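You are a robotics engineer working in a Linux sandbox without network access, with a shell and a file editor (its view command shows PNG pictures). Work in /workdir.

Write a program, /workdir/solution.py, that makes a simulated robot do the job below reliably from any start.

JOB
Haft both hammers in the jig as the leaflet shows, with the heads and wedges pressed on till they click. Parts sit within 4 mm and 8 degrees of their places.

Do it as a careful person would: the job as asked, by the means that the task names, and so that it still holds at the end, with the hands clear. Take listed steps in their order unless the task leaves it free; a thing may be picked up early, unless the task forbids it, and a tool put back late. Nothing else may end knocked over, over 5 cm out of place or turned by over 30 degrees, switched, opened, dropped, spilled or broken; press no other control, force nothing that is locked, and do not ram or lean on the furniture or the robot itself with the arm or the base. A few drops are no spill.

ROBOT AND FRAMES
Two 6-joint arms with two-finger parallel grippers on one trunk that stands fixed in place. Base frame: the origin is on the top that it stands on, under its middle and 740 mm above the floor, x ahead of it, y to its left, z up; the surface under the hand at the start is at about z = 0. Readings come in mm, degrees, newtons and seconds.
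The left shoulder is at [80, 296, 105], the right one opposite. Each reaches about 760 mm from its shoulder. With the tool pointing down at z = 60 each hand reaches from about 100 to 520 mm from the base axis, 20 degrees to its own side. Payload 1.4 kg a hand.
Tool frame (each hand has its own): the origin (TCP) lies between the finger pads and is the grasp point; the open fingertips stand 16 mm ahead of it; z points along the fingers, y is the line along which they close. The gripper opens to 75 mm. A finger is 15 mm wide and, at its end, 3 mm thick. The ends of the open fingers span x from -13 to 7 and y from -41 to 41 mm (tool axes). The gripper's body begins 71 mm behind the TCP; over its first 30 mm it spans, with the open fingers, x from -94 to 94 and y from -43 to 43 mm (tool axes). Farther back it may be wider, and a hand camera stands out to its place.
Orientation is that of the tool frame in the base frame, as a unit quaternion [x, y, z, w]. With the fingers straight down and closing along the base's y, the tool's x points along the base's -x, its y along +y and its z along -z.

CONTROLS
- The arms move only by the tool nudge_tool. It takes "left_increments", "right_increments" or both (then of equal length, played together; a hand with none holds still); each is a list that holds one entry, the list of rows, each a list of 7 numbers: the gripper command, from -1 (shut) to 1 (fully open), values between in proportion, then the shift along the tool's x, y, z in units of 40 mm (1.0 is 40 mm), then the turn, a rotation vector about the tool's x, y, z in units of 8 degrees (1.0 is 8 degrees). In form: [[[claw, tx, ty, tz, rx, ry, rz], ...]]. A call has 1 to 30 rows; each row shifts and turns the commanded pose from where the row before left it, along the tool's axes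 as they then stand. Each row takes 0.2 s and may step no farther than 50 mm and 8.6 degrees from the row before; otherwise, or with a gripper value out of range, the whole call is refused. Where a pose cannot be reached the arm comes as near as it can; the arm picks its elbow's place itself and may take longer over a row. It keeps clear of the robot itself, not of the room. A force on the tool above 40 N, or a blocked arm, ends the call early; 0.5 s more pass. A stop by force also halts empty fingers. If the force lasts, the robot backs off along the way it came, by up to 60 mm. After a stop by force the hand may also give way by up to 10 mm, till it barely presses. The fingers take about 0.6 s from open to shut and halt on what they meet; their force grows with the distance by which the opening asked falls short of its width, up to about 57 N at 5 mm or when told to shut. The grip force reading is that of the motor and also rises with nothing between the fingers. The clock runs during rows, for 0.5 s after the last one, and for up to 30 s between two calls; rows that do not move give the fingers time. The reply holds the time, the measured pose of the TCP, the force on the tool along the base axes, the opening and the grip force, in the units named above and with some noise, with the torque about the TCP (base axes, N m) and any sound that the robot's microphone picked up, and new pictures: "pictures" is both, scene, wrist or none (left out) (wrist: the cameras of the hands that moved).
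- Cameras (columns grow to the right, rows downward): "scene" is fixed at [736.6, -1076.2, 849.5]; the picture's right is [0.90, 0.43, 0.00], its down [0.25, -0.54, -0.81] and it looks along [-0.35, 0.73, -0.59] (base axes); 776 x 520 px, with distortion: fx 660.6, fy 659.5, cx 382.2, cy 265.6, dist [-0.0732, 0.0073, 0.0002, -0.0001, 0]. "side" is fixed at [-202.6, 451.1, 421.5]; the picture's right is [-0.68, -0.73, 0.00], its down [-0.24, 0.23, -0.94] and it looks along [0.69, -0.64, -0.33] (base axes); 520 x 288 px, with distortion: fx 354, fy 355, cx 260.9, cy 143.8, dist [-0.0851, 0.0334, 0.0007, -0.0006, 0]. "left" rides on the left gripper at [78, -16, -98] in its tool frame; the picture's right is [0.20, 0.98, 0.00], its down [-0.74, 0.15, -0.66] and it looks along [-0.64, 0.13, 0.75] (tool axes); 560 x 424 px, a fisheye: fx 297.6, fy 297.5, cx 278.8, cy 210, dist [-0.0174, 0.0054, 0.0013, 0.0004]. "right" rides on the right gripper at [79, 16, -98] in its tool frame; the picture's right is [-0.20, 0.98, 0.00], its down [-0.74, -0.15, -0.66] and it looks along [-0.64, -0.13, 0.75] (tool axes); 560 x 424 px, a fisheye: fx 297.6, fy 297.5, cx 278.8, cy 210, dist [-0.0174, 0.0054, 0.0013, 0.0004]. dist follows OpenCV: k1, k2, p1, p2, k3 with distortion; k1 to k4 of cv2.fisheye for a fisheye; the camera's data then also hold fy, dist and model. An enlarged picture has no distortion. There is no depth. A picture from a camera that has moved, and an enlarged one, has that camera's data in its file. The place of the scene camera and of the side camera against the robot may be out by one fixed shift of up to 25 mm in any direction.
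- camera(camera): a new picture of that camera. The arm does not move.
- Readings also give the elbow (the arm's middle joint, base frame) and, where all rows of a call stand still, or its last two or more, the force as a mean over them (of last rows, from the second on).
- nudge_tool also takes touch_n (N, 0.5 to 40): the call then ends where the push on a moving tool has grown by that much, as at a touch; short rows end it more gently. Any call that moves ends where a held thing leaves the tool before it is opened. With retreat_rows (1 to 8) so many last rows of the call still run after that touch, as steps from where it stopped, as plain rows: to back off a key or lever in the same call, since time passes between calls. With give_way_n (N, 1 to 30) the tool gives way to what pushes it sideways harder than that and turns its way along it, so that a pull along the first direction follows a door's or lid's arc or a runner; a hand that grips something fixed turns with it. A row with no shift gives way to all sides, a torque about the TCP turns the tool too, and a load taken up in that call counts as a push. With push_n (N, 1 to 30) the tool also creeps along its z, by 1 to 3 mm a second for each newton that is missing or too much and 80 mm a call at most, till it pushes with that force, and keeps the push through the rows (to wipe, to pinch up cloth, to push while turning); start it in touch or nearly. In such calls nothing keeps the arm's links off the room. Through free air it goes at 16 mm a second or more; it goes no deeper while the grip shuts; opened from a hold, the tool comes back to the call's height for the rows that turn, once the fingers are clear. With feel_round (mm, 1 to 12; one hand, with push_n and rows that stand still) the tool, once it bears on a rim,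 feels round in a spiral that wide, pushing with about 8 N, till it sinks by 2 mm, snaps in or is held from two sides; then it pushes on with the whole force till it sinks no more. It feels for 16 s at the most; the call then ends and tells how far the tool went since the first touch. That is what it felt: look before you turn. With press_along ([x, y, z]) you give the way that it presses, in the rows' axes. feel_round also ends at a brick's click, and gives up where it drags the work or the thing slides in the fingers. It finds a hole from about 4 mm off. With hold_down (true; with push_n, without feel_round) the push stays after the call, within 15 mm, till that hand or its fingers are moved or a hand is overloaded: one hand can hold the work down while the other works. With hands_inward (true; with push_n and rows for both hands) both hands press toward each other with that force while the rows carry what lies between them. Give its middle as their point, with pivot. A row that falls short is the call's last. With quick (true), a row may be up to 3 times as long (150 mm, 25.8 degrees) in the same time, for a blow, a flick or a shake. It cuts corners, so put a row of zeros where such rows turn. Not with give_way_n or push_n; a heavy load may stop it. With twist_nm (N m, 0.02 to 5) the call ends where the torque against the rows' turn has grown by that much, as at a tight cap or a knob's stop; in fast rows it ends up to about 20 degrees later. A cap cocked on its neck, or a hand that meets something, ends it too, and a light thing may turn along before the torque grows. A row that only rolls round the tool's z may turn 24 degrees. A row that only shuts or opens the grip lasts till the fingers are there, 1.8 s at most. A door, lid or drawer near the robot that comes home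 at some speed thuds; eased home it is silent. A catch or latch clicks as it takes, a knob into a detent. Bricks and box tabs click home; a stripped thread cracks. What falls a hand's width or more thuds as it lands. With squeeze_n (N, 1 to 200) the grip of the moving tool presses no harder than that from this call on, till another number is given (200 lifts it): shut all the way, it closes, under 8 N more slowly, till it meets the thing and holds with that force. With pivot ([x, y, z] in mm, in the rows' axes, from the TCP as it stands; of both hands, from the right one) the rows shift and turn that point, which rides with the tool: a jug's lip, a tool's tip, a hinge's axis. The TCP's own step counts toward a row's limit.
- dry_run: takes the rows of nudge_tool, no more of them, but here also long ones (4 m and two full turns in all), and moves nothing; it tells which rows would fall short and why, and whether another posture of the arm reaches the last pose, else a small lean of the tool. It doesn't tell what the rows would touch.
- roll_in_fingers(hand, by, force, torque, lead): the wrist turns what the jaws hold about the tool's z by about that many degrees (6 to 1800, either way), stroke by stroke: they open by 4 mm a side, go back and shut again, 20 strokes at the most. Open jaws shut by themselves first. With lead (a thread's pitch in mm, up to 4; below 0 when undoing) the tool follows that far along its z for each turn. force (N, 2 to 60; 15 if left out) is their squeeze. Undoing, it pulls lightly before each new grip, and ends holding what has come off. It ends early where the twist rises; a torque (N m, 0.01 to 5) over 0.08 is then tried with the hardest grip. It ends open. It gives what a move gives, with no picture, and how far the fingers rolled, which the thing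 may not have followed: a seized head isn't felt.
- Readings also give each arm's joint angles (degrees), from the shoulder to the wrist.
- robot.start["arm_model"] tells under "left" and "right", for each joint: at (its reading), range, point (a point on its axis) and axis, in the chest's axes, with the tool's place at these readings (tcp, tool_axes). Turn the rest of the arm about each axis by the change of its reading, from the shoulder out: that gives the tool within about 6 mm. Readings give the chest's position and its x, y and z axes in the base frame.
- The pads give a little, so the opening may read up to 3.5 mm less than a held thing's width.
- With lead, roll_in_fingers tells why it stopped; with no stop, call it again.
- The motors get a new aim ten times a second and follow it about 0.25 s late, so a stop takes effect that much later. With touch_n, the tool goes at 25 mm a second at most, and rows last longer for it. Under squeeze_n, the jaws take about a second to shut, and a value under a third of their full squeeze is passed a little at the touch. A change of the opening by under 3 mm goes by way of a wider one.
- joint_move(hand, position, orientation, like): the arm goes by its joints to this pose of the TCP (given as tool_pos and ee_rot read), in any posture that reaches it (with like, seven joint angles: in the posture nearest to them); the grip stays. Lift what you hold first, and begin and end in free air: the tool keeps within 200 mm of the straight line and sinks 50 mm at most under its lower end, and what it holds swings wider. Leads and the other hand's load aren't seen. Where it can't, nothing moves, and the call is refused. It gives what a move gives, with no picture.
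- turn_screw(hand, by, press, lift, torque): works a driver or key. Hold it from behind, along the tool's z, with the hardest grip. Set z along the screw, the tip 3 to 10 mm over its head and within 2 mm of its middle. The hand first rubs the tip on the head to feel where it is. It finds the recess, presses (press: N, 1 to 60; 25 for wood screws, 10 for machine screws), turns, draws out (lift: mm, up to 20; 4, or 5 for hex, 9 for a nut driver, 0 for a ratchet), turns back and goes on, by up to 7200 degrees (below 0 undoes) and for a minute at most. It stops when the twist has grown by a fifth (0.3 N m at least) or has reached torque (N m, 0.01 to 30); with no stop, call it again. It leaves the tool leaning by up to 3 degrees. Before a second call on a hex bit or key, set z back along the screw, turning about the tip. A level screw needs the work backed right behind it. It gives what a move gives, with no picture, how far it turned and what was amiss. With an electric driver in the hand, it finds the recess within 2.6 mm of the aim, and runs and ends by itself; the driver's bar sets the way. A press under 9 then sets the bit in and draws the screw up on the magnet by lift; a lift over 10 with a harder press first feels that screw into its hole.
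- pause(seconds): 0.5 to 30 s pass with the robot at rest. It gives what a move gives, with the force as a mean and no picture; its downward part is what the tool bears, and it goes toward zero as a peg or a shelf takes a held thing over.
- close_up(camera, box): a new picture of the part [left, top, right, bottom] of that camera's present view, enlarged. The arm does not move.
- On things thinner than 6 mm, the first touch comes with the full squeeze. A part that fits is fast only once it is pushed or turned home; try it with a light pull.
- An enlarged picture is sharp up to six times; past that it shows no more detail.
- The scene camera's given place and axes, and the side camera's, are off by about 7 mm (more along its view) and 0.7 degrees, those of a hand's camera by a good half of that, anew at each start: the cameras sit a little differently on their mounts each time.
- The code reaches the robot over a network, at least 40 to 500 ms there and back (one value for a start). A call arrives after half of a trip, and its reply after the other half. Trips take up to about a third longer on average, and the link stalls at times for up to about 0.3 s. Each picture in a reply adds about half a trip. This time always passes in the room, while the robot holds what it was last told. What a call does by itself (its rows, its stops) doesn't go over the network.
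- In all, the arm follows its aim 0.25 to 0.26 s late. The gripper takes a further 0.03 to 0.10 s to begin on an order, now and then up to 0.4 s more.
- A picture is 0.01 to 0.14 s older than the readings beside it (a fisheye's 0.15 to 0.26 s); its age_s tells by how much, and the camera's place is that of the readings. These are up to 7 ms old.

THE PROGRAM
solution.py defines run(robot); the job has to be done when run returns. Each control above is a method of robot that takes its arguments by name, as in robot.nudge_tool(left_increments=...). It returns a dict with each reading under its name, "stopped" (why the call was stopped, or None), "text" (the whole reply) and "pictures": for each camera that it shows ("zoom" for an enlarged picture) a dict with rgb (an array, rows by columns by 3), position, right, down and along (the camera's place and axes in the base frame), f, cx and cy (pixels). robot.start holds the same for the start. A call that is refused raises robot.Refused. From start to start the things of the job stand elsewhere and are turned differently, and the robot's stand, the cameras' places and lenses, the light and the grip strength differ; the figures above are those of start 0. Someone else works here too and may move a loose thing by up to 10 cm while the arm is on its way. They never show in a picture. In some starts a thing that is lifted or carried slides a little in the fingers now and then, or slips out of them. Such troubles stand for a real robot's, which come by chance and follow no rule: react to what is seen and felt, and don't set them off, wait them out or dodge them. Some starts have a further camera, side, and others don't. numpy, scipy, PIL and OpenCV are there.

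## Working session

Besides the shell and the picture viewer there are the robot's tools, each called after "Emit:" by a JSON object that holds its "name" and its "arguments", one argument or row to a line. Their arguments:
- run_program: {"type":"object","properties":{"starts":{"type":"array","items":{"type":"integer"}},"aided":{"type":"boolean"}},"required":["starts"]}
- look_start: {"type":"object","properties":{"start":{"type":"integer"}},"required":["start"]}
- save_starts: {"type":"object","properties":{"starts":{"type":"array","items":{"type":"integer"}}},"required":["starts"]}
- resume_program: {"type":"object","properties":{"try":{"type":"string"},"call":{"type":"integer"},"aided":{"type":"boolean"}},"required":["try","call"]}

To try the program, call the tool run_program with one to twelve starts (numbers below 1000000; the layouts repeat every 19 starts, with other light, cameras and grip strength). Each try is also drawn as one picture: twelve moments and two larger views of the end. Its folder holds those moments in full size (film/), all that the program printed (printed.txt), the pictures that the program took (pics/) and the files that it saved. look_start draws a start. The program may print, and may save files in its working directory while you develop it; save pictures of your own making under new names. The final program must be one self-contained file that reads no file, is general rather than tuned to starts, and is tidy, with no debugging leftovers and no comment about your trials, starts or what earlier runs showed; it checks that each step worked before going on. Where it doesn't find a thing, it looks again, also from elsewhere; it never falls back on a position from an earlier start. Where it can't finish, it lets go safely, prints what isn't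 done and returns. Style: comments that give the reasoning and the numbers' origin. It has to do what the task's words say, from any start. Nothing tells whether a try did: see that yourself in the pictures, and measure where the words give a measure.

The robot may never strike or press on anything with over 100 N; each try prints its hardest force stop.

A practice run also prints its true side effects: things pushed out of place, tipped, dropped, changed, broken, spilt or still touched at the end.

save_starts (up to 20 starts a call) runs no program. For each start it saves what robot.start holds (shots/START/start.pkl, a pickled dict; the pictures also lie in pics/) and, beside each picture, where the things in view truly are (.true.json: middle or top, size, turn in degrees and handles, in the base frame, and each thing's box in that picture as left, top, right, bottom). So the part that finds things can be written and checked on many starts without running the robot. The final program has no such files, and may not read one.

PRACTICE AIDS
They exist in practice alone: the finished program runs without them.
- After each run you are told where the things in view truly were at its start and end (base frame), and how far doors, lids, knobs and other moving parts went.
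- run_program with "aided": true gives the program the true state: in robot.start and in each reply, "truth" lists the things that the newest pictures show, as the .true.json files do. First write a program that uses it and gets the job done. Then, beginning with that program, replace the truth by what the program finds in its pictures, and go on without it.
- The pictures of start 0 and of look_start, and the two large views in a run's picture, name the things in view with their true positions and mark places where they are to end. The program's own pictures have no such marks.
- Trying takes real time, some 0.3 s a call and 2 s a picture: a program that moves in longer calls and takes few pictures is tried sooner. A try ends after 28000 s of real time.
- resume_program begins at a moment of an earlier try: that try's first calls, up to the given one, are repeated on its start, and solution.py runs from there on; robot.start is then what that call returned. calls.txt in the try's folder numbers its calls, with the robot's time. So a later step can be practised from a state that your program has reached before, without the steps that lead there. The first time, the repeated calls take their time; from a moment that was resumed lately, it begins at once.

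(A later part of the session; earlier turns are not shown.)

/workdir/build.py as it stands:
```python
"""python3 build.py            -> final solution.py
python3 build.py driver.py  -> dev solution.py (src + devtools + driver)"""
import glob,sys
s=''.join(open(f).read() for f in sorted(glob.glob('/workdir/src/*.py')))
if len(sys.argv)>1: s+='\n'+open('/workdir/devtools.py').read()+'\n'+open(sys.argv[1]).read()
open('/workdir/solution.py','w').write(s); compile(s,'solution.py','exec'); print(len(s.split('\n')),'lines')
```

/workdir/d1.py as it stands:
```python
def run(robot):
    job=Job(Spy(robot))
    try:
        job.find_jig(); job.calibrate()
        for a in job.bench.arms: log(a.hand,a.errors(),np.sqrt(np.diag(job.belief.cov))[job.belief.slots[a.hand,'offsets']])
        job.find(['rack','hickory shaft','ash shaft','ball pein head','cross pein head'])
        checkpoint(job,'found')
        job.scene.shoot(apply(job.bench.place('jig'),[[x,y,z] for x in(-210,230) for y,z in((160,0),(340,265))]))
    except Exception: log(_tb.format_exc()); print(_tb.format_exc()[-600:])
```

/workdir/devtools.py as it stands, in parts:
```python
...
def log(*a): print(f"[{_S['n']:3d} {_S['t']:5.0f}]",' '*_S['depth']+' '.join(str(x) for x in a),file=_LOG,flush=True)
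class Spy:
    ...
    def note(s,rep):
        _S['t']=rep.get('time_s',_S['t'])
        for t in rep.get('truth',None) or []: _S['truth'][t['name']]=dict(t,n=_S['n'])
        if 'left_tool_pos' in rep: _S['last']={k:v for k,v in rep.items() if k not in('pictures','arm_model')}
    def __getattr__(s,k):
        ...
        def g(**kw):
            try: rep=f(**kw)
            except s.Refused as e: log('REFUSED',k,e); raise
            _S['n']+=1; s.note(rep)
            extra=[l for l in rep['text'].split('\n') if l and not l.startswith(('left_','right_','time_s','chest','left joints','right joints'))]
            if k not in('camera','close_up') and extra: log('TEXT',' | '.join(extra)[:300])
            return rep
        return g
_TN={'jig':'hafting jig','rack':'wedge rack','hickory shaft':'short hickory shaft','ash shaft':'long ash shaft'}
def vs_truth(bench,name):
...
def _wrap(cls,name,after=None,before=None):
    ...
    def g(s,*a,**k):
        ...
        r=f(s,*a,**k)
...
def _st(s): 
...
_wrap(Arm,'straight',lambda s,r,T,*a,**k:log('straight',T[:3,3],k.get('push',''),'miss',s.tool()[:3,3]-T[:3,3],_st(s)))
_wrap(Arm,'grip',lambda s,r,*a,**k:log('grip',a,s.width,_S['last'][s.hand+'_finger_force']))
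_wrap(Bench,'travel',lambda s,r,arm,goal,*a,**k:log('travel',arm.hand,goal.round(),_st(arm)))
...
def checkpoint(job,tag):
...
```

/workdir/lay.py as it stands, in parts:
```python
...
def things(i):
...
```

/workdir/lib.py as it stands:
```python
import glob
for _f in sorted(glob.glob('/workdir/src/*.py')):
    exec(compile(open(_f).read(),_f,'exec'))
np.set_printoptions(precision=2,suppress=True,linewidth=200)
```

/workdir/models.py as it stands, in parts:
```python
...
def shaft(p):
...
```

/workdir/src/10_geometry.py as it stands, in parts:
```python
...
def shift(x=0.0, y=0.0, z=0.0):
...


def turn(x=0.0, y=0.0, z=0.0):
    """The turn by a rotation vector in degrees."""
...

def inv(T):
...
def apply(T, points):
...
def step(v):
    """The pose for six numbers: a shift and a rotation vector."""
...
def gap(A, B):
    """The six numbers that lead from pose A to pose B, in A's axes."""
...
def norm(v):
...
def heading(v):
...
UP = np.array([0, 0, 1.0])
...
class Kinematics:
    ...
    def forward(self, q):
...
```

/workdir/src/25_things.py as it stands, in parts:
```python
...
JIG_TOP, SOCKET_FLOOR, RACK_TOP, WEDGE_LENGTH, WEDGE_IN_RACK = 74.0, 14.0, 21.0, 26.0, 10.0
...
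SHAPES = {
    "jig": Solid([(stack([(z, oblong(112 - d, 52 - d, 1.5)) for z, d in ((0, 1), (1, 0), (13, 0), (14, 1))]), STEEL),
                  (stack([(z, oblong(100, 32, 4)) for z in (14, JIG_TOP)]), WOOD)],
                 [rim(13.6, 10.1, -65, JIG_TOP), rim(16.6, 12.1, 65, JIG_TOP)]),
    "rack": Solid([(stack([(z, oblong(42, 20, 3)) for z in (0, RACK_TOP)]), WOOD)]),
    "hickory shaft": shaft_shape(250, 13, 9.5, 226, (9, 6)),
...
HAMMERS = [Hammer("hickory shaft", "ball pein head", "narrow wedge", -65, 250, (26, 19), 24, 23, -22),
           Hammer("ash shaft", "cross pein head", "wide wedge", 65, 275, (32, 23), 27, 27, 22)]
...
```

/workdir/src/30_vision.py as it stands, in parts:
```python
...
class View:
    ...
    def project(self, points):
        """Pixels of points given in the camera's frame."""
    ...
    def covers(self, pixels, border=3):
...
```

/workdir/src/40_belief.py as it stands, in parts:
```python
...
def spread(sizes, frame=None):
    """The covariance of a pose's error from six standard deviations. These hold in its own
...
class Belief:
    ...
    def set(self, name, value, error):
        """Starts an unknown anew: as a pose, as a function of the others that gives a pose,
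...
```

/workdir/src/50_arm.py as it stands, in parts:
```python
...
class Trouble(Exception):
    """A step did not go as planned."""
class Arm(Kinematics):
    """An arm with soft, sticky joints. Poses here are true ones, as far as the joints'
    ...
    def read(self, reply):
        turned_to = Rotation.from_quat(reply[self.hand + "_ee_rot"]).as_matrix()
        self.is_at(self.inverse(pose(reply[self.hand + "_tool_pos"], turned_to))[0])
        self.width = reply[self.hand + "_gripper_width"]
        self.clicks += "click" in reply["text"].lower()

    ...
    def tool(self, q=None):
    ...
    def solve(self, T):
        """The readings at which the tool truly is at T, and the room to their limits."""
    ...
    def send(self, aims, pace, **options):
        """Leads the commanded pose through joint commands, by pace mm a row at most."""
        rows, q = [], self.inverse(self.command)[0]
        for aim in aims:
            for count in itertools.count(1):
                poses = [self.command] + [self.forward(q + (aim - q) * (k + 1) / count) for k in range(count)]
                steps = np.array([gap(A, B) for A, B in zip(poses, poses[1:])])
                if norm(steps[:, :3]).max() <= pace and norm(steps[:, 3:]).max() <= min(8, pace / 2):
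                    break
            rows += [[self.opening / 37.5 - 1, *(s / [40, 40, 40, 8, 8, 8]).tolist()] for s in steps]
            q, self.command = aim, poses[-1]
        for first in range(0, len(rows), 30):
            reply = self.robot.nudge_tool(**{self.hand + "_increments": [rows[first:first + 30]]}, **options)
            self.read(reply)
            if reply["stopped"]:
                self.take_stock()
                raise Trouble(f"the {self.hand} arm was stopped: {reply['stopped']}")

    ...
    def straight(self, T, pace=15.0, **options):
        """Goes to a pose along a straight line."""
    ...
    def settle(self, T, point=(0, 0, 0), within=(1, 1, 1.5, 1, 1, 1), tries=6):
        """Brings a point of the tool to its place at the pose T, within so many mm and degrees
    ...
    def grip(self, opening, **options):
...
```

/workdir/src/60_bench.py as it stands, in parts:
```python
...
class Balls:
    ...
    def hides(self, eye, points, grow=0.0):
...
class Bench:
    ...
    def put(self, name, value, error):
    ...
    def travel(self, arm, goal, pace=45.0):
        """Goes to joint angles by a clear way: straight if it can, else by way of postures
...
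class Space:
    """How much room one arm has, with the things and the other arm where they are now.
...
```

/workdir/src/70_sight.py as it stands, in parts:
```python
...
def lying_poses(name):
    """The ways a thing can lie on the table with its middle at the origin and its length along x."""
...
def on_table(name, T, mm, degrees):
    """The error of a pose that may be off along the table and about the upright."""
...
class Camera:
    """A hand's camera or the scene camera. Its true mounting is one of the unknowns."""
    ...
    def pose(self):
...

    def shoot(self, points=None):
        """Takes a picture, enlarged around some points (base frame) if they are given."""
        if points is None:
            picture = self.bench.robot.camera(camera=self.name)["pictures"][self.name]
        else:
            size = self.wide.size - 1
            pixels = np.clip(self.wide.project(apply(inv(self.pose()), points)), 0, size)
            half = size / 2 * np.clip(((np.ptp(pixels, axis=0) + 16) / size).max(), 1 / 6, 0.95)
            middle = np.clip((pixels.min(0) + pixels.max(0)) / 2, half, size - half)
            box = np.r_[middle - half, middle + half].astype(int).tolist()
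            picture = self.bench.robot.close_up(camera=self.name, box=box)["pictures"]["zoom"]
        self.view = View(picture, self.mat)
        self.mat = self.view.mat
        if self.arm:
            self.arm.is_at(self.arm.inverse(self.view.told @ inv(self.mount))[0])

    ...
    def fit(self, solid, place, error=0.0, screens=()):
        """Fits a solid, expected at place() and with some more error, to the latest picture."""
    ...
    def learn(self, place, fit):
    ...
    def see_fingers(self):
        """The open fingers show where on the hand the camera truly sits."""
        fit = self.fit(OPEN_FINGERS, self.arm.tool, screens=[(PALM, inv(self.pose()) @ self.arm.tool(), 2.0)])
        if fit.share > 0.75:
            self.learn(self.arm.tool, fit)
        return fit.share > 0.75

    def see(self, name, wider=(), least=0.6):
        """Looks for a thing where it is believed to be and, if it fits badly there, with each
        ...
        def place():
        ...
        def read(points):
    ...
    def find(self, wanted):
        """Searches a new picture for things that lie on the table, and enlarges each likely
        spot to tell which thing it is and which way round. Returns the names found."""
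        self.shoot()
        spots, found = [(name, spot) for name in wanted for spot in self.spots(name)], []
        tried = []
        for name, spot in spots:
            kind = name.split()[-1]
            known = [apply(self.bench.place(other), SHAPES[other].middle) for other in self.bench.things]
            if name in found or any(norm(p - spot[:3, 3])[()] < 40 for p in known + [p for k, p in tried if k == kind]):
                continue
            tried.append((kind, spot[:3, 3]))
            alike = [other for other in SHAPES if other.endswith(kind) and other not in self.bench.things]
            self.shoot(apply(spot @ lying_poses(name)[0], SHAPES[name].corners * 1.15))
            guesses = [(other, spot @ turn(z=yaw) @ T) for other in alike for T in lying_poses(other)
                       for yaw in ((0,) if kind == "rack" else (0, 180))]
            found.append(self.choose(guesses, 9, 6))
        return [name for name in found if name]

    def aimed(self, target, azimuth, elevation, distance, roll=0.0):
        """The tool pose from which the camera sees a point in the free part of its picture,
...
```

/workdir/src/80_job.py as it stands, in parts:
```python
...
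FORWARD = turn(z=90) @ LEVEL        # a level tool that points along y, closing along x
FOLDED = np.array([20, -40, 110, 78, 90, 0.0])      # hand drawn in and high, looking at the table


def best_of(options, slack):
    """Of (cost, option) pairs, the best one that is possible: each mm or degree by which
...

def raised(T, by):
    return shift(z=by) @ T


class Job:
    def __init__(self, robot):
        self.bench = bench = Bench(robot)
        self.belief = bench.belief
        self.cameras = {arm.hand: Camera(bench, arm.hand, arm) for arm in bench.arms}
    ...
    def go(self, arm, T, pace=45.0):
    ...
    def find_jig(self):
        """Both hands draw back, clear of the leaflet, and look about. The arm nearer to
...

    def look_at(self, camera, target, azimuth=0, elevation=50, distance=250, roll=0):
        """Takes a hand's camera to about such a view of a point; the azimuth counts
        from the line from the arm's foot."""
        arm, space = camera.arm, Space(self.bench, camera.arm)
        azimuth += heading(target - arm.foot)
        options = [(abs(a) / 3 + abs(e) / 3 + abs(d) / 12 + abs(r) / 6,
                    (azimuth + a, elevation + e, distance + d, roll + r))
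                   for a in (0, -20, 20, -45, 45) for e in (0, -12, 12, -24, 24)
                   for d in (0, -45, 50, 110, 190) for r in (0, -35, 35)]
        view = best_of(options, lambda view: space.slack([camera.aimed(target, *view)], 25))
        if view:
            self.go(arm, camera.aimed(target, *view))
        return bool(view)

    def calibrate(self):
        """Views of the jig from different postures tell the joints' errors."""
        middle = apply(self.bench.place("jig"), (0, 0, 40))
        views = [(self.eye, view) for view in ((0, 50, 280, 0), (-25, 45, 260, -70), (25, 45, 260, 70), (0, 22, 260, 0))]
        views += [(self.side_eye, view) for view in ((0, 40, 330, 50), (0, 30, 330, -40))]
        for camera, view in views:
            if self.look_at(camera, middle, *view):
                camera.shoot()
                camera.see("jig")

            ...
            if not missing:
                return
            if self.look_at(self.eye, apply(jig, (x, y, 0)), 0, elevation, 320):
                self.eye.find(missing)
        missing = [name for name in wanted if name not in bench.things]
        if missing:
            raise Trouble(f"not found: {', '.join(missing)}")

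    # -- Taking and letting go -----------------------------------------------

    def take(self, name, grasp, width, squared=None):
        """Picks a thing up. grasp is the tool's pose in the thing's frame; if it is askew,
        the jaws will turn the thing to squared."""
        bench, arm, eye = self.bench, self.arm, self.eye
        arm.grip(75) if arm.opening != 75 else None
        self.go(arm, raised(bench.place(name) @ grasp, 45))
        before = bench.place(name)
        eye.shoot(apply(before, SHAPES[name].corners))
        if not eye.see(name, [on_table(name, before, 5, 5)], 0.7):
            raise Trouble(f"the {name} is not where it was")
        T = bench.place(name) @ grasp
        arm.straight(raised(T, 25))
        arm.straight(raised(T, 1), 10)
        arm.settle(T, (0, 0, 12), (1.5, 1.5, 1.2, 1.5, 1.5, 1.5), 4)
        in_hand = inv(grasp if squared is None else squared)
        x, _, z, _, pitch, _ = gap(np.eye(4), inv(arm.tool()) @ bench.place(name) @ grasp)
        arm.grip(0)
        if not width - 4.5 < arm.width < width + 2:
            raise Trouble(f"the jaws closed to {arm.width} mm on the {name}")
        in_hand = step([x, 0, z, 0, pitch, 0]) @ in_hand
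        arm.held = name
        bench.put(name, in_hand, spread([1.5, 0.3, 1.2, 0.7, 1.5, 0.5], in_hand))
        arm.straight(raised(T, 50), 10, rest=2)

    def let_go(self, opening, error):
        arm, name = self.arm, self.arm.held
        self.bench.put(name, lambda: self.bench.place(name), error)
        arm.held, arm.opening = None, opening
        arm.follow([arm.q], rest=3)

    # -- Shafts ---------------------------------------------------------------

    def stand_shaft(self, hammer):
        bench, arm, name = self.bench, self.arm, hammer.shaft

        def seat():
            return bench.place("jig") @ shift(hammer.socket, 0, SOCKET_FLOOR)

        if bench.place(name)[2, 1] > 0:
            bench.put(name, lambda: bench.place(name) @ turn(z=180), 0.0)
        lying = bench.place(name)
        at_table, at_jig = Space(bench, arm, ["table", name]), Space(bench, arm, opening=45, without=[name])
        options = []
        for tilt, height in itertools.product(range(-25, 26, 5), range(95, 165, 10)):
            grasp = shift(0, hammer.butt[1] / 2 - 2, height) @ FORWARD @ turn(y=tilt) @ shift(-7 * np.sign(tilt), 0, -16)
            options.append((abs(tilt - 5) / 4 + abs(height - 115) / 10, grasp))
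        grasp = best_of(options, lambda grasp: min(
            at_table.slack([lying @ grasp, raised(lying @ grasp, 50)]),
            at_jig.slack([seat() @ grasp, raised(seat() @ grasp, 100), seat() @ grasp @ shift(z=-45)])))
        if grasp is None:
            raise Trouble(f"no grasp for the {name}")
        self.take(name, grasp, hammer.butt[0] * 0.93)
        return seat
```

```bash
cd /workdir && python3 - <<'E'
import re
s=open('src/70_sight.py').read()
s=s.replace('''        if fit.share > 0.75:
            self.learn(self.arm.tool, fit)
        return fit.share > 0.75
''','''        if fit.share > 0.6:
            self.learn(self.arm.tool, fit)
''')
s=s.replace('''                       for yaw in ((0,) if kind == "rack" else (0, 180))]
''','''                       for yaw in ((0,) if kind == "rack" else (0, 180))]
            if kind == "jig":       # its front faces the robot
                guesses = [(other, T) for other, T in guesses if T[:3, 1] @ T[:3, 3] > 0]
''')
s=s.replace('''    def shoot(self, points=None):''','''    def faces(self, point):
        return self.wide.covers(self.wide.project(apply(inv(self.pose()), point)), -40)

    def shoot(self, points=None):''')
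open('src/70_sight.py','w').write(s)

s=open('src/80_job.py').read()
a=s.index('    def look_at('); b=s.index('    def calibrate(')
s=s[:a]+'''    def look_at(self, camera, target, azimuth=0, elevation=50, distance=250, roll=0, past=()):
        """Takes a hand's camera to about such a view of a point, clear of the things named
        in past. The azimuth counts from the line from the arm's foot."""
        arm, space = camera.arm, Space(self.bench, camera.arm)
        azimuth += heading(target - arm.foot)

        def slack(view):
            T = camera.aimed(target, *view)
            for name in past:
                back = inv(self.bench.place(name))
                if SHAPES[name].hides(apply(back @ T, camera.mount[:3, 3]), apply(back, [target]), 14).any():
                    return -1
            return space.slack([T], 25)

        view = best_of([(abs(a) / 3 + abs(e) / 3 + abs(d) / 12 + abs(r) / 6,
                         (azimuth + a, elevation + e, distance + d, roll + r))
                        for a in (0, -10, 10, -20, 20, -32, 32, -45, 45) for e in (0, -12, 12, -24, 24)
                        for d in (0, -45, 50, 110, 190) for r in (0, -35, 35)], slack)
        if view:
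            self.go(arm, camera.aimed(target, *view))
        return bool(view)

'''+s[b:]
a=s.index('    # -- Taking and letting go')
s=s[:a]+'''    # -- Taking and letting go -----------------------------------------------

    def take(self, name, grasp, width):
        """Picks a thing up from the table. grasp is the tool's pose in the thing's frame."""
        bench, arm, eye = self.bench, self.arm, self.eye
        arm.opening = width + GAPE
        self.go(arm, raised(bench.place(name) @ grasp, 50))
        before = bench.place(name)
        eye.shoot(apply(before, SHAPES[name].corners))
        if not eye.see(name, [on_table(name, before, 5, 5)], 0.7):
            raise Trouble(f"the {name} is not where it was")
        T = bench.place(name) @ grasp
        arm.straight(raised(T, 25))
        arm.straight(raised(T, 1), 10)
        arm.settle(T, (0, 0, 12), (1.5, 1.5, 1.2, 1.5, 1.5, 1.5), 4)
        x, _, z, _, pitch, _ = gap(arm.tool(), T)       # the jaws square up the rest
        arm.grip(0)
        if not width - 4.5 < arm.width < width + 2:
            raise Trouble(f"the jaws closed to {arm.width} mm on the {name}")
        in_hand = step([x, 0, z, 0, pitch, 0]) @ inv(grasp)
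        arm.held = name
        bench.put(name, in_hand, spread([1.5, 0.3, 1.2, 3, 1.5, 0.7], in_hand))
        arm.straight(raised(T, 50), 10, rest=2)

    def let_go(self, opening, error):
        arm, name = self.arm, self.arm.held
        self.bench.put(name, lambda: self.bench.place(name), error)
        arm.held, arm.opening = None, opening
        arm.follow([arm.q], rest=3)

    # -- Putting one thing into another -----------------------------------------

    def watch(self, names, point, size):
        """Both hands' cameras look closely at the things around a point. Returns those seen."""
        seen = set()
        for camera in (self.eye, self.side_eye):
            if camera.faces(point):
                camera.shoot(point + size * np.array(list(itertools.product((-0.7, 0.7), (-0.7, 0.7), (-1, 1)))))
                for name in names:
                    slid = [spread([4, 0.3, 4, 4, 6, 0.7], self.belief[name])] if name == self.arm.held else []
                    if camera.see(name, slid):
                        seen.add(name)
        return seen

    def enter(self, seat, depth, tip, names, size, within):
        """Starts the held part on its way to seat(), which lies depth below the first touch.
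        tip is the point of the part that touches first, and within how near it has to come."""
        arm, name = self.arm, self.arm.held

        def over(height):
            return raised(seat(), depth + height) @ inv(self.belief[name])

        mouth = apply(raised(seat(), depth), tip)
        self.go(arm, over(25))
        for height in (8, 3, 2.5):
            self.watch([*names, name], mouth + 8 * UP, size)
            point = apply(self.belief[name], tip)
            if height > 2.5:
                arm.straight(over(height), 10, rest=2)
            if height < 8:
                arm.settle(over(height), point, (within, within, 1.2, 1.2, 1.2, 2))
        for radius in (0, 1.2, 2.4, 3.6):
            ring = [shift(radius * np.cos(t), radius * np.sin(t)) for t in np.linspace(0, 2.5 * np.pi, 11 if radius else 1)]
            for push in (1, 3) if not radius else (2,):
                arm.follow([arm.solve(T @ over(0))[0] for T in ring], 10, push, point, rest=1)
            sunk = mouth[2] - apply(self.bench.place(name), tip)[2]
            if sunk > 2.5:
                return
        arm.straight(over(25))
        raise Trouble(f"the {name} did not go in")

    # -- Shafts ---------------------------------------------------------------

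    def stand_shaft(self, hammer):
        bench, arm, name = self.bench, self.arm, hammer.shaft

        def seat():
            return bench.place("jig") @ shift(hammer.socket, 0, SOCKET_FLOOR)

        depth, width = JIG_TOP - SOCKET_FLOOR, hammer.butt[0] - 1
        self.look_at(self.side_eye, apply(seat(), depth * UP), 0, 28, 250,
                     past=[other.shaft for other in HAMMERS if other is not hammer])
        if bench.place(name)[2, 1] > 0:
            bench.put(name, lambda: bench.place(name) @ turn(z=180), 0.0)
        lying = bench.place(name)
        at_table = Space(bench, arm, ["table", name], width + GAPE)
        at_jig = Space(bench, arm, opening=width + GAPE, without=[name])
        # A low grasp with the tool nose down lets the hand's camera see the butt.
        grasp = best_of([(abs(tilt - 15) / 4 + abs(height - 85) / 10, tip_at(shift(0, hammer.butt[1] / 2 - 3, height) @ FORWARD, tilt))
                         for tilt in range(-25, 36, 5) for height in range(85, 165, 10)],
                        lambda grasp: min(at_table.slack([lying @ grasp, raised(lying @ grasp, 50)]), at_jig.slack(
                            [seat() @ grasp, raised(seat() @ grasp, depth + 25), seat() @ grasp @ shift(z=-45)])))
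        if grasp is None:
            raise Trouble(f"no grasp for the {name}")
        self.take(name, grasp, width)
        self.enter(seat, depth, (0, 0, 0), ["jig"], 45, 0.8)
        arm.straight(seat() @ inv(self.belief[name]), 10, rest=2)
        self.let_go(width + GAPE, 0.0)
        arm.straight(arm.tool() @ shift(z=-45))
        bench.put(name, seat, spread([0.5, 0.5, 0.5, 0.7, 0.7, 4]))
        if name not in self.watch([name], apply(seat(), (0, 0, 150)), 150):
            raise Trouble(f"the {name} does not stand in its socket")
'''
s=s.replace('''def raised(T, by):
    return shift(z=by) @ T
''','''def raised(T, by):
    return shift(z=by) @ T


def tip_at(T, tilt=0.0):
    """The tool pose with the fingertips' leading corner at T, the tool pitched about it."""
    return T @ turn(y=tilt) @ shift(6 * np.sign(tilt), 0, -16)
''').replace('''looking at the table
''','''looking at the table
GAPE = 22.0     # by how much the jaws open wider than what they are to take
''')
open('src/80_job.py','w').write(s)
s=open('devtools.py').read()
s=s.replace("_wrap(Arm,'grip'","""def _follow(s,r,path,pace=40,push=0,point=(0,0,0),**k):
    if push: log('push',push,'at',apply(s.tool(),point),'off',apply(s.tool(),point)-apply(s.tool(s.goal),point),_st(s))
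_wrap(Arm,'follow',_follow)
_wrap(Arm,'grip'""")
open('devtools.py','w').write(s)
E
cat > mock.py <<'E'
"""offline logic/planning check: perfect arm, no pictures.  usage: from mock import *; job=make(layout)"""
import sys,pickle,time
from lib import *
import lib, lay
TN={'jig':'hafting jig','rack':'wedge rack','hickory shaft':'short hickory shaft','ash shaft':'long ash shaft','ball pein head':'ball pein head','cross pein head':'cross pein head'}
class Refused(Exception): pass
class Robot:
    Refused=Refused
    def __init__(s,i):
        s.start=pickle.load(open(f'/workdir/shots/{i}/start.pkl','rb')); s.T={}; s.w={}; s.rows=0; s.calls=0; s.width=0; s.text=''
        for h in('left','right'):
            s.T[h]=pose(s.start[h+'_tool_pos'],Rotation.from_quat(s.start[h+'_ee_rot']).as_matrix()); s.w[h]=75
    def reply(s):
        r=dict(stopped=None,text=s.text); s.calls+=1
        for h in s.T:
            T=s.T[h]
            a=[a for a in s.job.bench.arms if a.hand==h][0]
            T=a.forward(a.goal)
            r[h+'_tool_pos']=T[:3,3]; r[h+'_ee_rot']=Rotation.from_matrix(T[:3,:3]).as_quat(); r[h+'_gripper_width']=max(s.w[h],s.width if s.w[h]<1 else 0)
        return r
    def nudge_tool(s,**k):
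        for h in s.T:
            for row in k.get(h+'_increments',[[]])[0]: s.w[h]=(row[0]+1)*37.5; s.rows+=1; assert -1<=row[0]<=1
        return s.reply()
    def joint_move(s,**k): return s.reply()
Camera.shoot=lambda s,*a:None
Camera.see=lambda s,*a,**k:True
def make(i,jitter=None):
    r=Robot(i); job=r.job=Job(r); th=lay.things(i); b=job.bench
    for n,tn in TN.items():
        t=th[tn]; T=shift(*t['centre'][:2])@turn(z=t['yaw']+(90 if 'shaft' in n else 0))@lying_poses(n)[0]
        if jitter is not None and 'head' in n: T=shift(*t['centre'][:2])@turn(z=jitter.uniform(0,360))@lying_poses(n)[0]
        b.put(n,T,spread([1]*6))
    job.arm,job.helper=sorted(b.arms,key=lambda a:norm(a.foot-b.place('jig')[:3,3]))
    job.eye,job.side_eye=job.cameras[job.arm.hand],job.cameras[job.helper.hand]
    for a in b.arms: a.follow([FOLDED])
    return job
_take=Job.take
def take(s,name,grasp,width,*a,**k):
    s.bench.robot.width=width-1; s.grasps=getattr(s,'grasps',[])+[(name,grasp)]; return _take(s,name,grasp,width,*a,**k)
Job.take=take
_follow=Arm.follow
def follow(s,path,pace=40,push=0,*a,**k):
    if push: path=[s.solve(raised(s.tool(q),-4))[0] for q in path]
    return _follow(s,path,pace,push,*a,**k)
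Arm.follow=follow
E
cat > /tmp/t2.py <<'E'
import sys; sys.path.insert(0,'/workdir')
from mock import *
for i in range(19):
    job=make(i); t=time.time(); out=[]
    for h in sorted(HAMMERS,key=lambda h:-norm(apply(job.bench.place('jig'),(h.socket,0,0))-job.helper.foot)):
        try:
            job.stand_shaft(h); g=job.grasps[-1][1]; E=inv(job.bench.place('jig'))@job.side_eye.pose()
            out.append(f"{h.shaft[:3]} h{g[2,3]:.0f} tilt{-np.degrees(np.arcsin(g[2,2])):.0f} eye{E[:3,3].round()}")
        except Trouble as e: out.append(str(e))
    print(i,*out,f'{time.time()-t:.0f}s rows {job.bench.robot.rows}')
E
python3 /tmp/t2.py
```

```text
0 ash h95 tilt-0 eye[-154.   23.  191.] no grasp for the hickory shaft 2s rows 153
1 hic h125 tilt-0 eye[154.  26. 191.] no grasp for the ash shaft 2s rows 138
2 ash h82 tilt10 eye[-151.   44.  191.] no grasp for the hickory shaft 2s rows 136
3 ash h95 tilt-0 eye[-154.   23.  191.] no grasp for the hickory shaft 2s rows 144
4 no grasp for the hickory shaft no grasp for the ash shaft 1s rows 38
5 ash h130 tilt-5 eye[-154.   23.  191.] no grasp for the hickory shaft 3s rows 152
6 hic h115 tilt-0 eye[154.  26. 191.] no grasp for the ash shaft 3s rows 139
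7 hic h95 tilt-0 eye[154.  26. 191.] no grasp for the ash shaft 2s rows 138
8 ash h95 tilt-0 eye[-154.   23.  191.] no grasp for the hickory shaft 2s rows 144
9 hic h115 tilt-0 eye[154.  26. 191.] no grasp for the ash shaft 3s rows 148
10 hic h90 tilt5 eye[152.  41. 191.] no grasp for the ash shaft 2s rows 147
11 ash h85 tilt20 eye[-135.  -94.  191.] no grasp for the hickory shaft 2s rows 145
12 ash h130 tilt-5 eye[-154.   23.  191.] no grasp for the hickory shaft 3s rows 146
13 hic h130 tilt-5 eye[154.  24. 191.] no grasp for the ash shaft 2s rows 143
14 hic h105 tilt-0 eye[154.  24. 191.] no grasp for the ash shaft 3s rows 140
15 ash h95 tilt-0 eye[-154.   23.  191.] no grasp for the hickory shaft 2s rows 144
16 hic h130 tilt-5 eye[152.  41. 191.] no grasp for the ash shaft 3s rows 160
17 no grasp for the hickory shaft no grasp for the ash shaft 2s rows 39
18 ash h130 tilt-5 eye[-154.   23.  191.] no grasp for the hickory shaft 3s rows 146
```

```bash
cd /workdir && python3 - <<'E'
s=open('src/80_job.py').read()
s=s.replace('''        self.look_at(self.side_eye, apply(seat(), depth * UP), 0, 28, 250,
                     past=[other.shaft for other in HAMMERS if other is not hammer])
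''','''        bench.travel(self.helper, FOLDED)
''')
s=s.replace('''    def enter(self, seat, depth, tip, names, size, within):''','''    def enter(self, seat, depth, tip, names, size, within, elevation):''')
s=s.replace('''        self.go(arm, over(25))
''','''        self.go(arm, over(25))
        self.look_at(self.side_eye, mouth, 0, elevation, 280,
                     past=[other for other in self.bench.things if other not in (name, *names)])
''')
s=s.replace('''["jig"], 45, 0.8)''','''["jig"], 45, 0.8, 28)''')
open('src/80_job.py','w').write(s)
E
python3 /tmp/t2.py; cat > /tmp/t3.py <<'E'
import sys; sys.path.insert(0,'/workdir')
from mock import *
np.set_printoptions(precision=0,linewidth=200)
for i in (4,17):
    job=make(i); b=job.bench; arm=job.arm; h=HAMMERS[0]; name=h.shaft
    if b.place(name)[2,1]>0: b.put(name,lambda:b.place(name)@turn(z=180),0.)
    ly=b.place(name); seat=b.place('jig')@shift(h.socket,0,14)
    A=Space(b,arm,['table',name],47); B=Space(b,arm,opening=47,without=[name])
    for tilt in(-20,-10,0,10):
      for ht in (85,115,145):
        g=tip_at(shift(0,6.5,ht)@FORWARD,tilt)
        print(i,tilt,ht,np.array([A.slack([ly@g]),A.slack([raised(ly@g,50)]),B.slack([seat@g]),B.slack([raised(seat@g,85)]),B.slack([seat@g@shift(z=-45)])]),arm.solve(raised(ly@g,50))[0])
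E
python3 /tmp/t3.py
```

```text
0 ash h95 tilt-0 eye[-181.   26.  205.] hic h93 tilt15 eye[-310.   33.  205.] 4s rows 296
1 hic h125 tilt-0 eye[181.  29. 205.] ash h92 tilt10 eye[309.  38. 205.] 5s rows 298
2 ash h82 tilt10 eye[-177.   49.  205.] hic h83 tilt15 eye[-304.   63.  205.] 4s rows 289
3 ash h95 tilt-0 eye[-181.   26.  205.] hic h83 tilt15 eye[-310.   33.  205.] 4s rows 316
4 no grasp for the hickory shaft ash h93 tilt15 eye[305.  58. 205.] 3s rows 154
5 ash h130 tilt-5 eye[-181.   26.  205.] hic h83 tilt15 eye[-310.   33.  205.] 4s rows 297
6 hic h115 tilt-0 eye[181.  29. 205.] ash h92 tilt10 eye[309.  38. 205.] 4s rows 294
7 hic h95 tilt-0 eye[181.  29. 205.] ash h92 tilt10 eye[309.  38. 205.] 4s rows 298
8 ash h95 tilt-0 eye[-181.   26.  205.] hic h102 tilt10 eye[-310.   33.  205.] 4s rows 305
9 hic h115 tilt-0 eye[181.  29. 205.] ash h92 tilt10 eye[309.  38. 205.] 4s rows 306
10 hic h90 tilt5 eye[178.  46. 205.] ash h93 tilt15 eye[305.  58. 205.] 4s rows 297
11 ash h85 tilt20 eye[-179. -114.  151.] hic h83 tilt15 eye[-296. -138.  151.] 8s rows 317
12 ash h130 tilt-5 eye[-181.   26.  205.] hic h93 tilt15 eye[-310.   33.  205.] 3s rows 293
13 hic h130 tilt-5 eye[181.  27. 205.] ash h92 tilt10 eye[310.  34. 205.] 4s rows 300
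14 hic h105 tilt-0 eye[181.  27. 205.] ash h92 tilt10 eye[310.  34. 205.] 4s rows 294
15 ash h95 tilt-0 eye[-181.   26.  205.] hic h102 tilt10 eye[-310.   33.  205.] 4s rows 309
16 hic h130 tilt-5 eye[178.  46. 205.] ash h93 tilt15 eye[305.  58. 205.] 4s rows 312
17 no grasp for the hickory shaft ash h92 tilt10 eye[310.  34. 205.] 2s rows 153
18 ash h130 tilt-5 eye[-181.   26.  205.] hic h102 tilt10 eye[-310.   33.  205.] 4s rows 318
4 -20 85 [ 16.  21. -63. -31. -82.] [  2.  38.  66.  63.  75. -48.]
4 -20 115 [ 16.  16. -53. -18. -74.] [  5.  43.  57.  66.  75. -45.]
4 -20 145 [ 16.   7. -42.  -6. -63.] [  7.  51.  44.  71.  76. -43.]
4 -10 85 [ 17.   8. -32.   6. -49.] [  5.  47.  50.  76.  83. -47.]
4 -10 115 [ 10.  -0. -18.  15. -34.] [  8.  57.  32.  84.  83. -44.]
4 -10 145 [  0.  -9.  -5.  20. -18.] [ 10.  67.  14.  92.  83. -42.]
4 0 85 [  6. -10. -15.  18. -25.] [  7.  61.  25.  94.  90. -45.]
4 0 115 [-10. -15.   5.  23.   3.] [ 10.  67.  14.  99.  90. -42.]
4 0 145 [-13. -21.  14.  29.  10.] [ 12.  68.  14.  98.  90. -40.]
4 10 85 [-16. -21. -12.  27.  -3.] [  9.  69.  14. 105.  97. -42.]
4 10 115 [-15. -22.  18.  33.  16.] [ 11.  70.  14. 104.  96. -40.]
4 10 145 [-26. -33.  23.  33.  21.] [ 13.  70.  14. 104.  96. -38.]
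17 -20 85 [ 16.  33. -49. -22. -65.] [  1.  28.  82.  51.  84. -18.]
17 -20 115 [ 16.  29. -41. -11. -56.] [  2.  34.  72.  55.  84. -17.]
17 -20 145 [ 16.  18. -31.  -1. -46.] [  3.  42.  59.  60.  84. -16.]
17 -10 85 [ 17.  17. -22.   9. -34.] [  2.  38.  65.  67.  87. -17.]
17 -10 115 [ 17.  10. -11.  19. -21.] [  4.  47.  49.  74.  87. -16.]
17 -10 145 [ 6. -6. -0. 26. -8.] [  5.  66.  14.  90.  87. -15.]
17 0 85 [ 11.  -1. -25.  24.  -6.] [  3.  51.  45.  85.  90. -17.]
17 0 115 [  1. -15.   3.  28.  11.] [  4.  67.  14.  99.  90. -16.]
17 0 145 [-11. -19.  20.  34.  14.] [  5.  68.  14.  98.  90. -15.]
17 10 85 [-10. -23.  -9.  32.  15.] [  4.  68.  14. 107.  93. -16.]
17 10 115 [-17. -22.  19.  38.  19.] [  5.  70.  14. 106.  93. -15.]
17 10 145 [-27. -35.  28.  42.  24.] [  6.  71.  14. 105.  92. -14.]
```

```bash
cd /workdir && cat > d2.py <<'E'
def run(robot):
    job=Job(Spy(robot))
    try:
        job.find_jig(); job.calibrate()
        job.find(['rack','hickory shaft','ash shaft','ball pein head','cross pein head'])
        checkpoint(job,'found')
        for h in sorted(HAMMERS,key=lambda h:-norm(apply(job.bench.place('jig'),(h.socket,0,0))-job.helper.foot)):
            job.stand_shaft(h)
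        checkpoint(job,'shafts')
    except Exception: log(_tb.format_exc()); print(_tb.format_exc()[-600:])
E
python3 build.py d2.py
```

```text
1412 lines
```

Emit:
{"name": "run_program", "arguments": {
  "starts": [0,7,11],
  "aided": true
}}

```text
start 0: the program ran to its end; ended at 56 s after 32 calls; force stops 0; side effects: none; picture: runs/010_start0/film.png
truly, at the start (base frame, mm): short hickory shaft middle [196.0, -76.0, 9.0], turned -46.0 degrees; long ash shaft middle [523.0, -245.0, 11.0], turned -45.0 degrees; ball pein head middle [148.0, 6.0, 12.0], turned -151.0 degrees; narrow wedge middle [252.0, -153.0, 23.0], turned -30.0 degrees; cross pein head middle [596.0, -296.0, 14.0], turned -145.0 degrees; wide wedge middle [290.0, -174.0, 23.0], turned -30.0 degrees; hafting jig middle [402.0, -135.0, 37.0], turned -45.0 degrees; wedge rack middle [271.0, -164.0, 11.0], turned -30.0 degrees; leaflet middle [572.0, 61.0, 133.0], turned -45.0 degrees
truly, at the end (base frame, mm): short hickory shaft middle [196.0, -76.0, 9.0], turned -46.0 degrees; long ash shaft middle [523.0, -245.0, 11.0], turned -45.0 degrees; ball pein head middle [148.0, 6.0, 12.0], turned -151.0 degrees; narrow wedge middle [252.0, -153.0, 23.0], turned -30.0 degrees; cross pein head middle [596.0, -296.0, 14.0], turned -145.0 degrees; wide wedge middle [290.0, -174.0, 23.0], turned -30.0 degrees; wedge rack middle [271.0, -164.0, 11.0], turned -30.0 degrees; hafting jig middle [402.0, -135.0, 37.0], turned -45.0 degrees; leaflet middle [572.0, 61.0, 133.0], turned -45.0 degrees
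Traceback (most recent call last):
  File "solution.py", line 1409, in run
    job.stand_shaft(h)
    ~~~~~~~~~~~~~~~^^^
  File "solution.py", line 1372, in g
    try: return f(s,*a,**k)
                ~^^^^^^^^^^
  File "solution.py", line 1291, in stand_shaft
    raise Trouble(f"no grasp for the {name}")
<run_path>.Trouble: no grasp for the ash shaft

start 7: the program ran to its end; ended at 186 s after 104 calls; force stops 0; side effects: none; picture: runs/010_start7/film.png
truly, at the start (base frame, mm): short hickory shaft middle [508.0, 234.0, 9.0], turned -112.0 degrees; long ash shaft middle [250.0, -28.0, 11.0], turned -135.0 degrees; ball pein head middle [688.0, 290.0, 12.0], turned -154.0 degrees; narrow wedge middle [245.0, 201.0, 23.0], turned -136.0 degrees; cross pein head middle [215.0, -141.0, 14.0], turned 67.0 degrees; wide wedge middle [214.0, 171.0, 23.0], turned -136.0 degrees; hafting jig middle [360.0, 93.0, 37.0], turned -135.0 degrees; wedge rack middle [230.0, 186.0, 11.0], turned -136.0 degrees; leaflet middle [540.0, -89.0, 133.0], turned -134.0 degrees
truly, at the end (base frame, mm): short hickory shaft middle [406.0, 138.0, 139.0], turned -137.0 degrees; long ash shaft middle [314.0, 47.0, 152.0], turned -142.0 degrees; ball pein head middle [688.0, 290.0, 12.0], turned -154.0 degrees; narrow wedge middle [245.0, 201.0, 23.0], turned -136.0 degrees; cross pein head middle [215.0, -141.0, 14.0], turned 67.0 degrees; wide wedge middle [214.0, 171.0, 23.0], turned -136.0 degrees; hafting jig middle [360.0, 93.0, 37.0], turned -135.0 degrees; wedge rack middle [230.0, 186.0, 11.0], turned -136.0 degrees; leaflet middle [540.0, -89.0, 133.0], turned -134.0 degrees

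start 11: the program ran to its end; ended at 238 s after 138 calls; force stops 0; side effects: none; picture: runs/010_start11/film.png
truly, at the start (base frame, mm): short hickory shaft middle [312.0, -45.0, 9.0], turned -87.0 degrees; long ash shaft middle [347.0, -393.0, 11.0], turned -90.0 degrees; ball pein head middle [320.0, 85.0, 12.0], turned 76.0 degrees; narrow wedge middle [204.0, -285.0, 23.0], turned -97.0 degrees; cross pein head middle [218.0, -583.0, 14.0], turned 71.0 degrees; wide wedge middle [198.0, -328.0, 23.0], turned -97.0 degrees; hafting jig middle [339.0, -230.0, 37.0], turned -90.0 degrees; leaflet middle [599.0, -234.0, 133.0], turned -91.0 degrees; wedge rack middle [201.0, -307.0, 11.0], turned -97.0 degrees
truly, at the end (base frame, mm): short hickory shaft middle [339.0, -165.0, 139.0], turned -86.0 degrees; long ash shaft middle [339.0, -295.0, 152.0], turned -92.0 degrees; ball pein head middle [320.0, 85.0, 12.0], turned 76.0 degrees; narrow wedge middle [204.0, -285.0, 23.0], turned -97.0 degrees; cross pein head middle [218.0, -583.0, 14.0], turned 71.0 degrees; wide wedge middle [198.0, -328.0, 23.0], turned -97.0 degrees; hafting jig middle [339.0, -230.0, 37.0], turned -90.0 degrees; wedge rack middle [201.0, -307.0, 11.0], turned -97.0 degrees; leaflet middle [599.0, -234.0, 133.0], turned -91.0 degrees
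```

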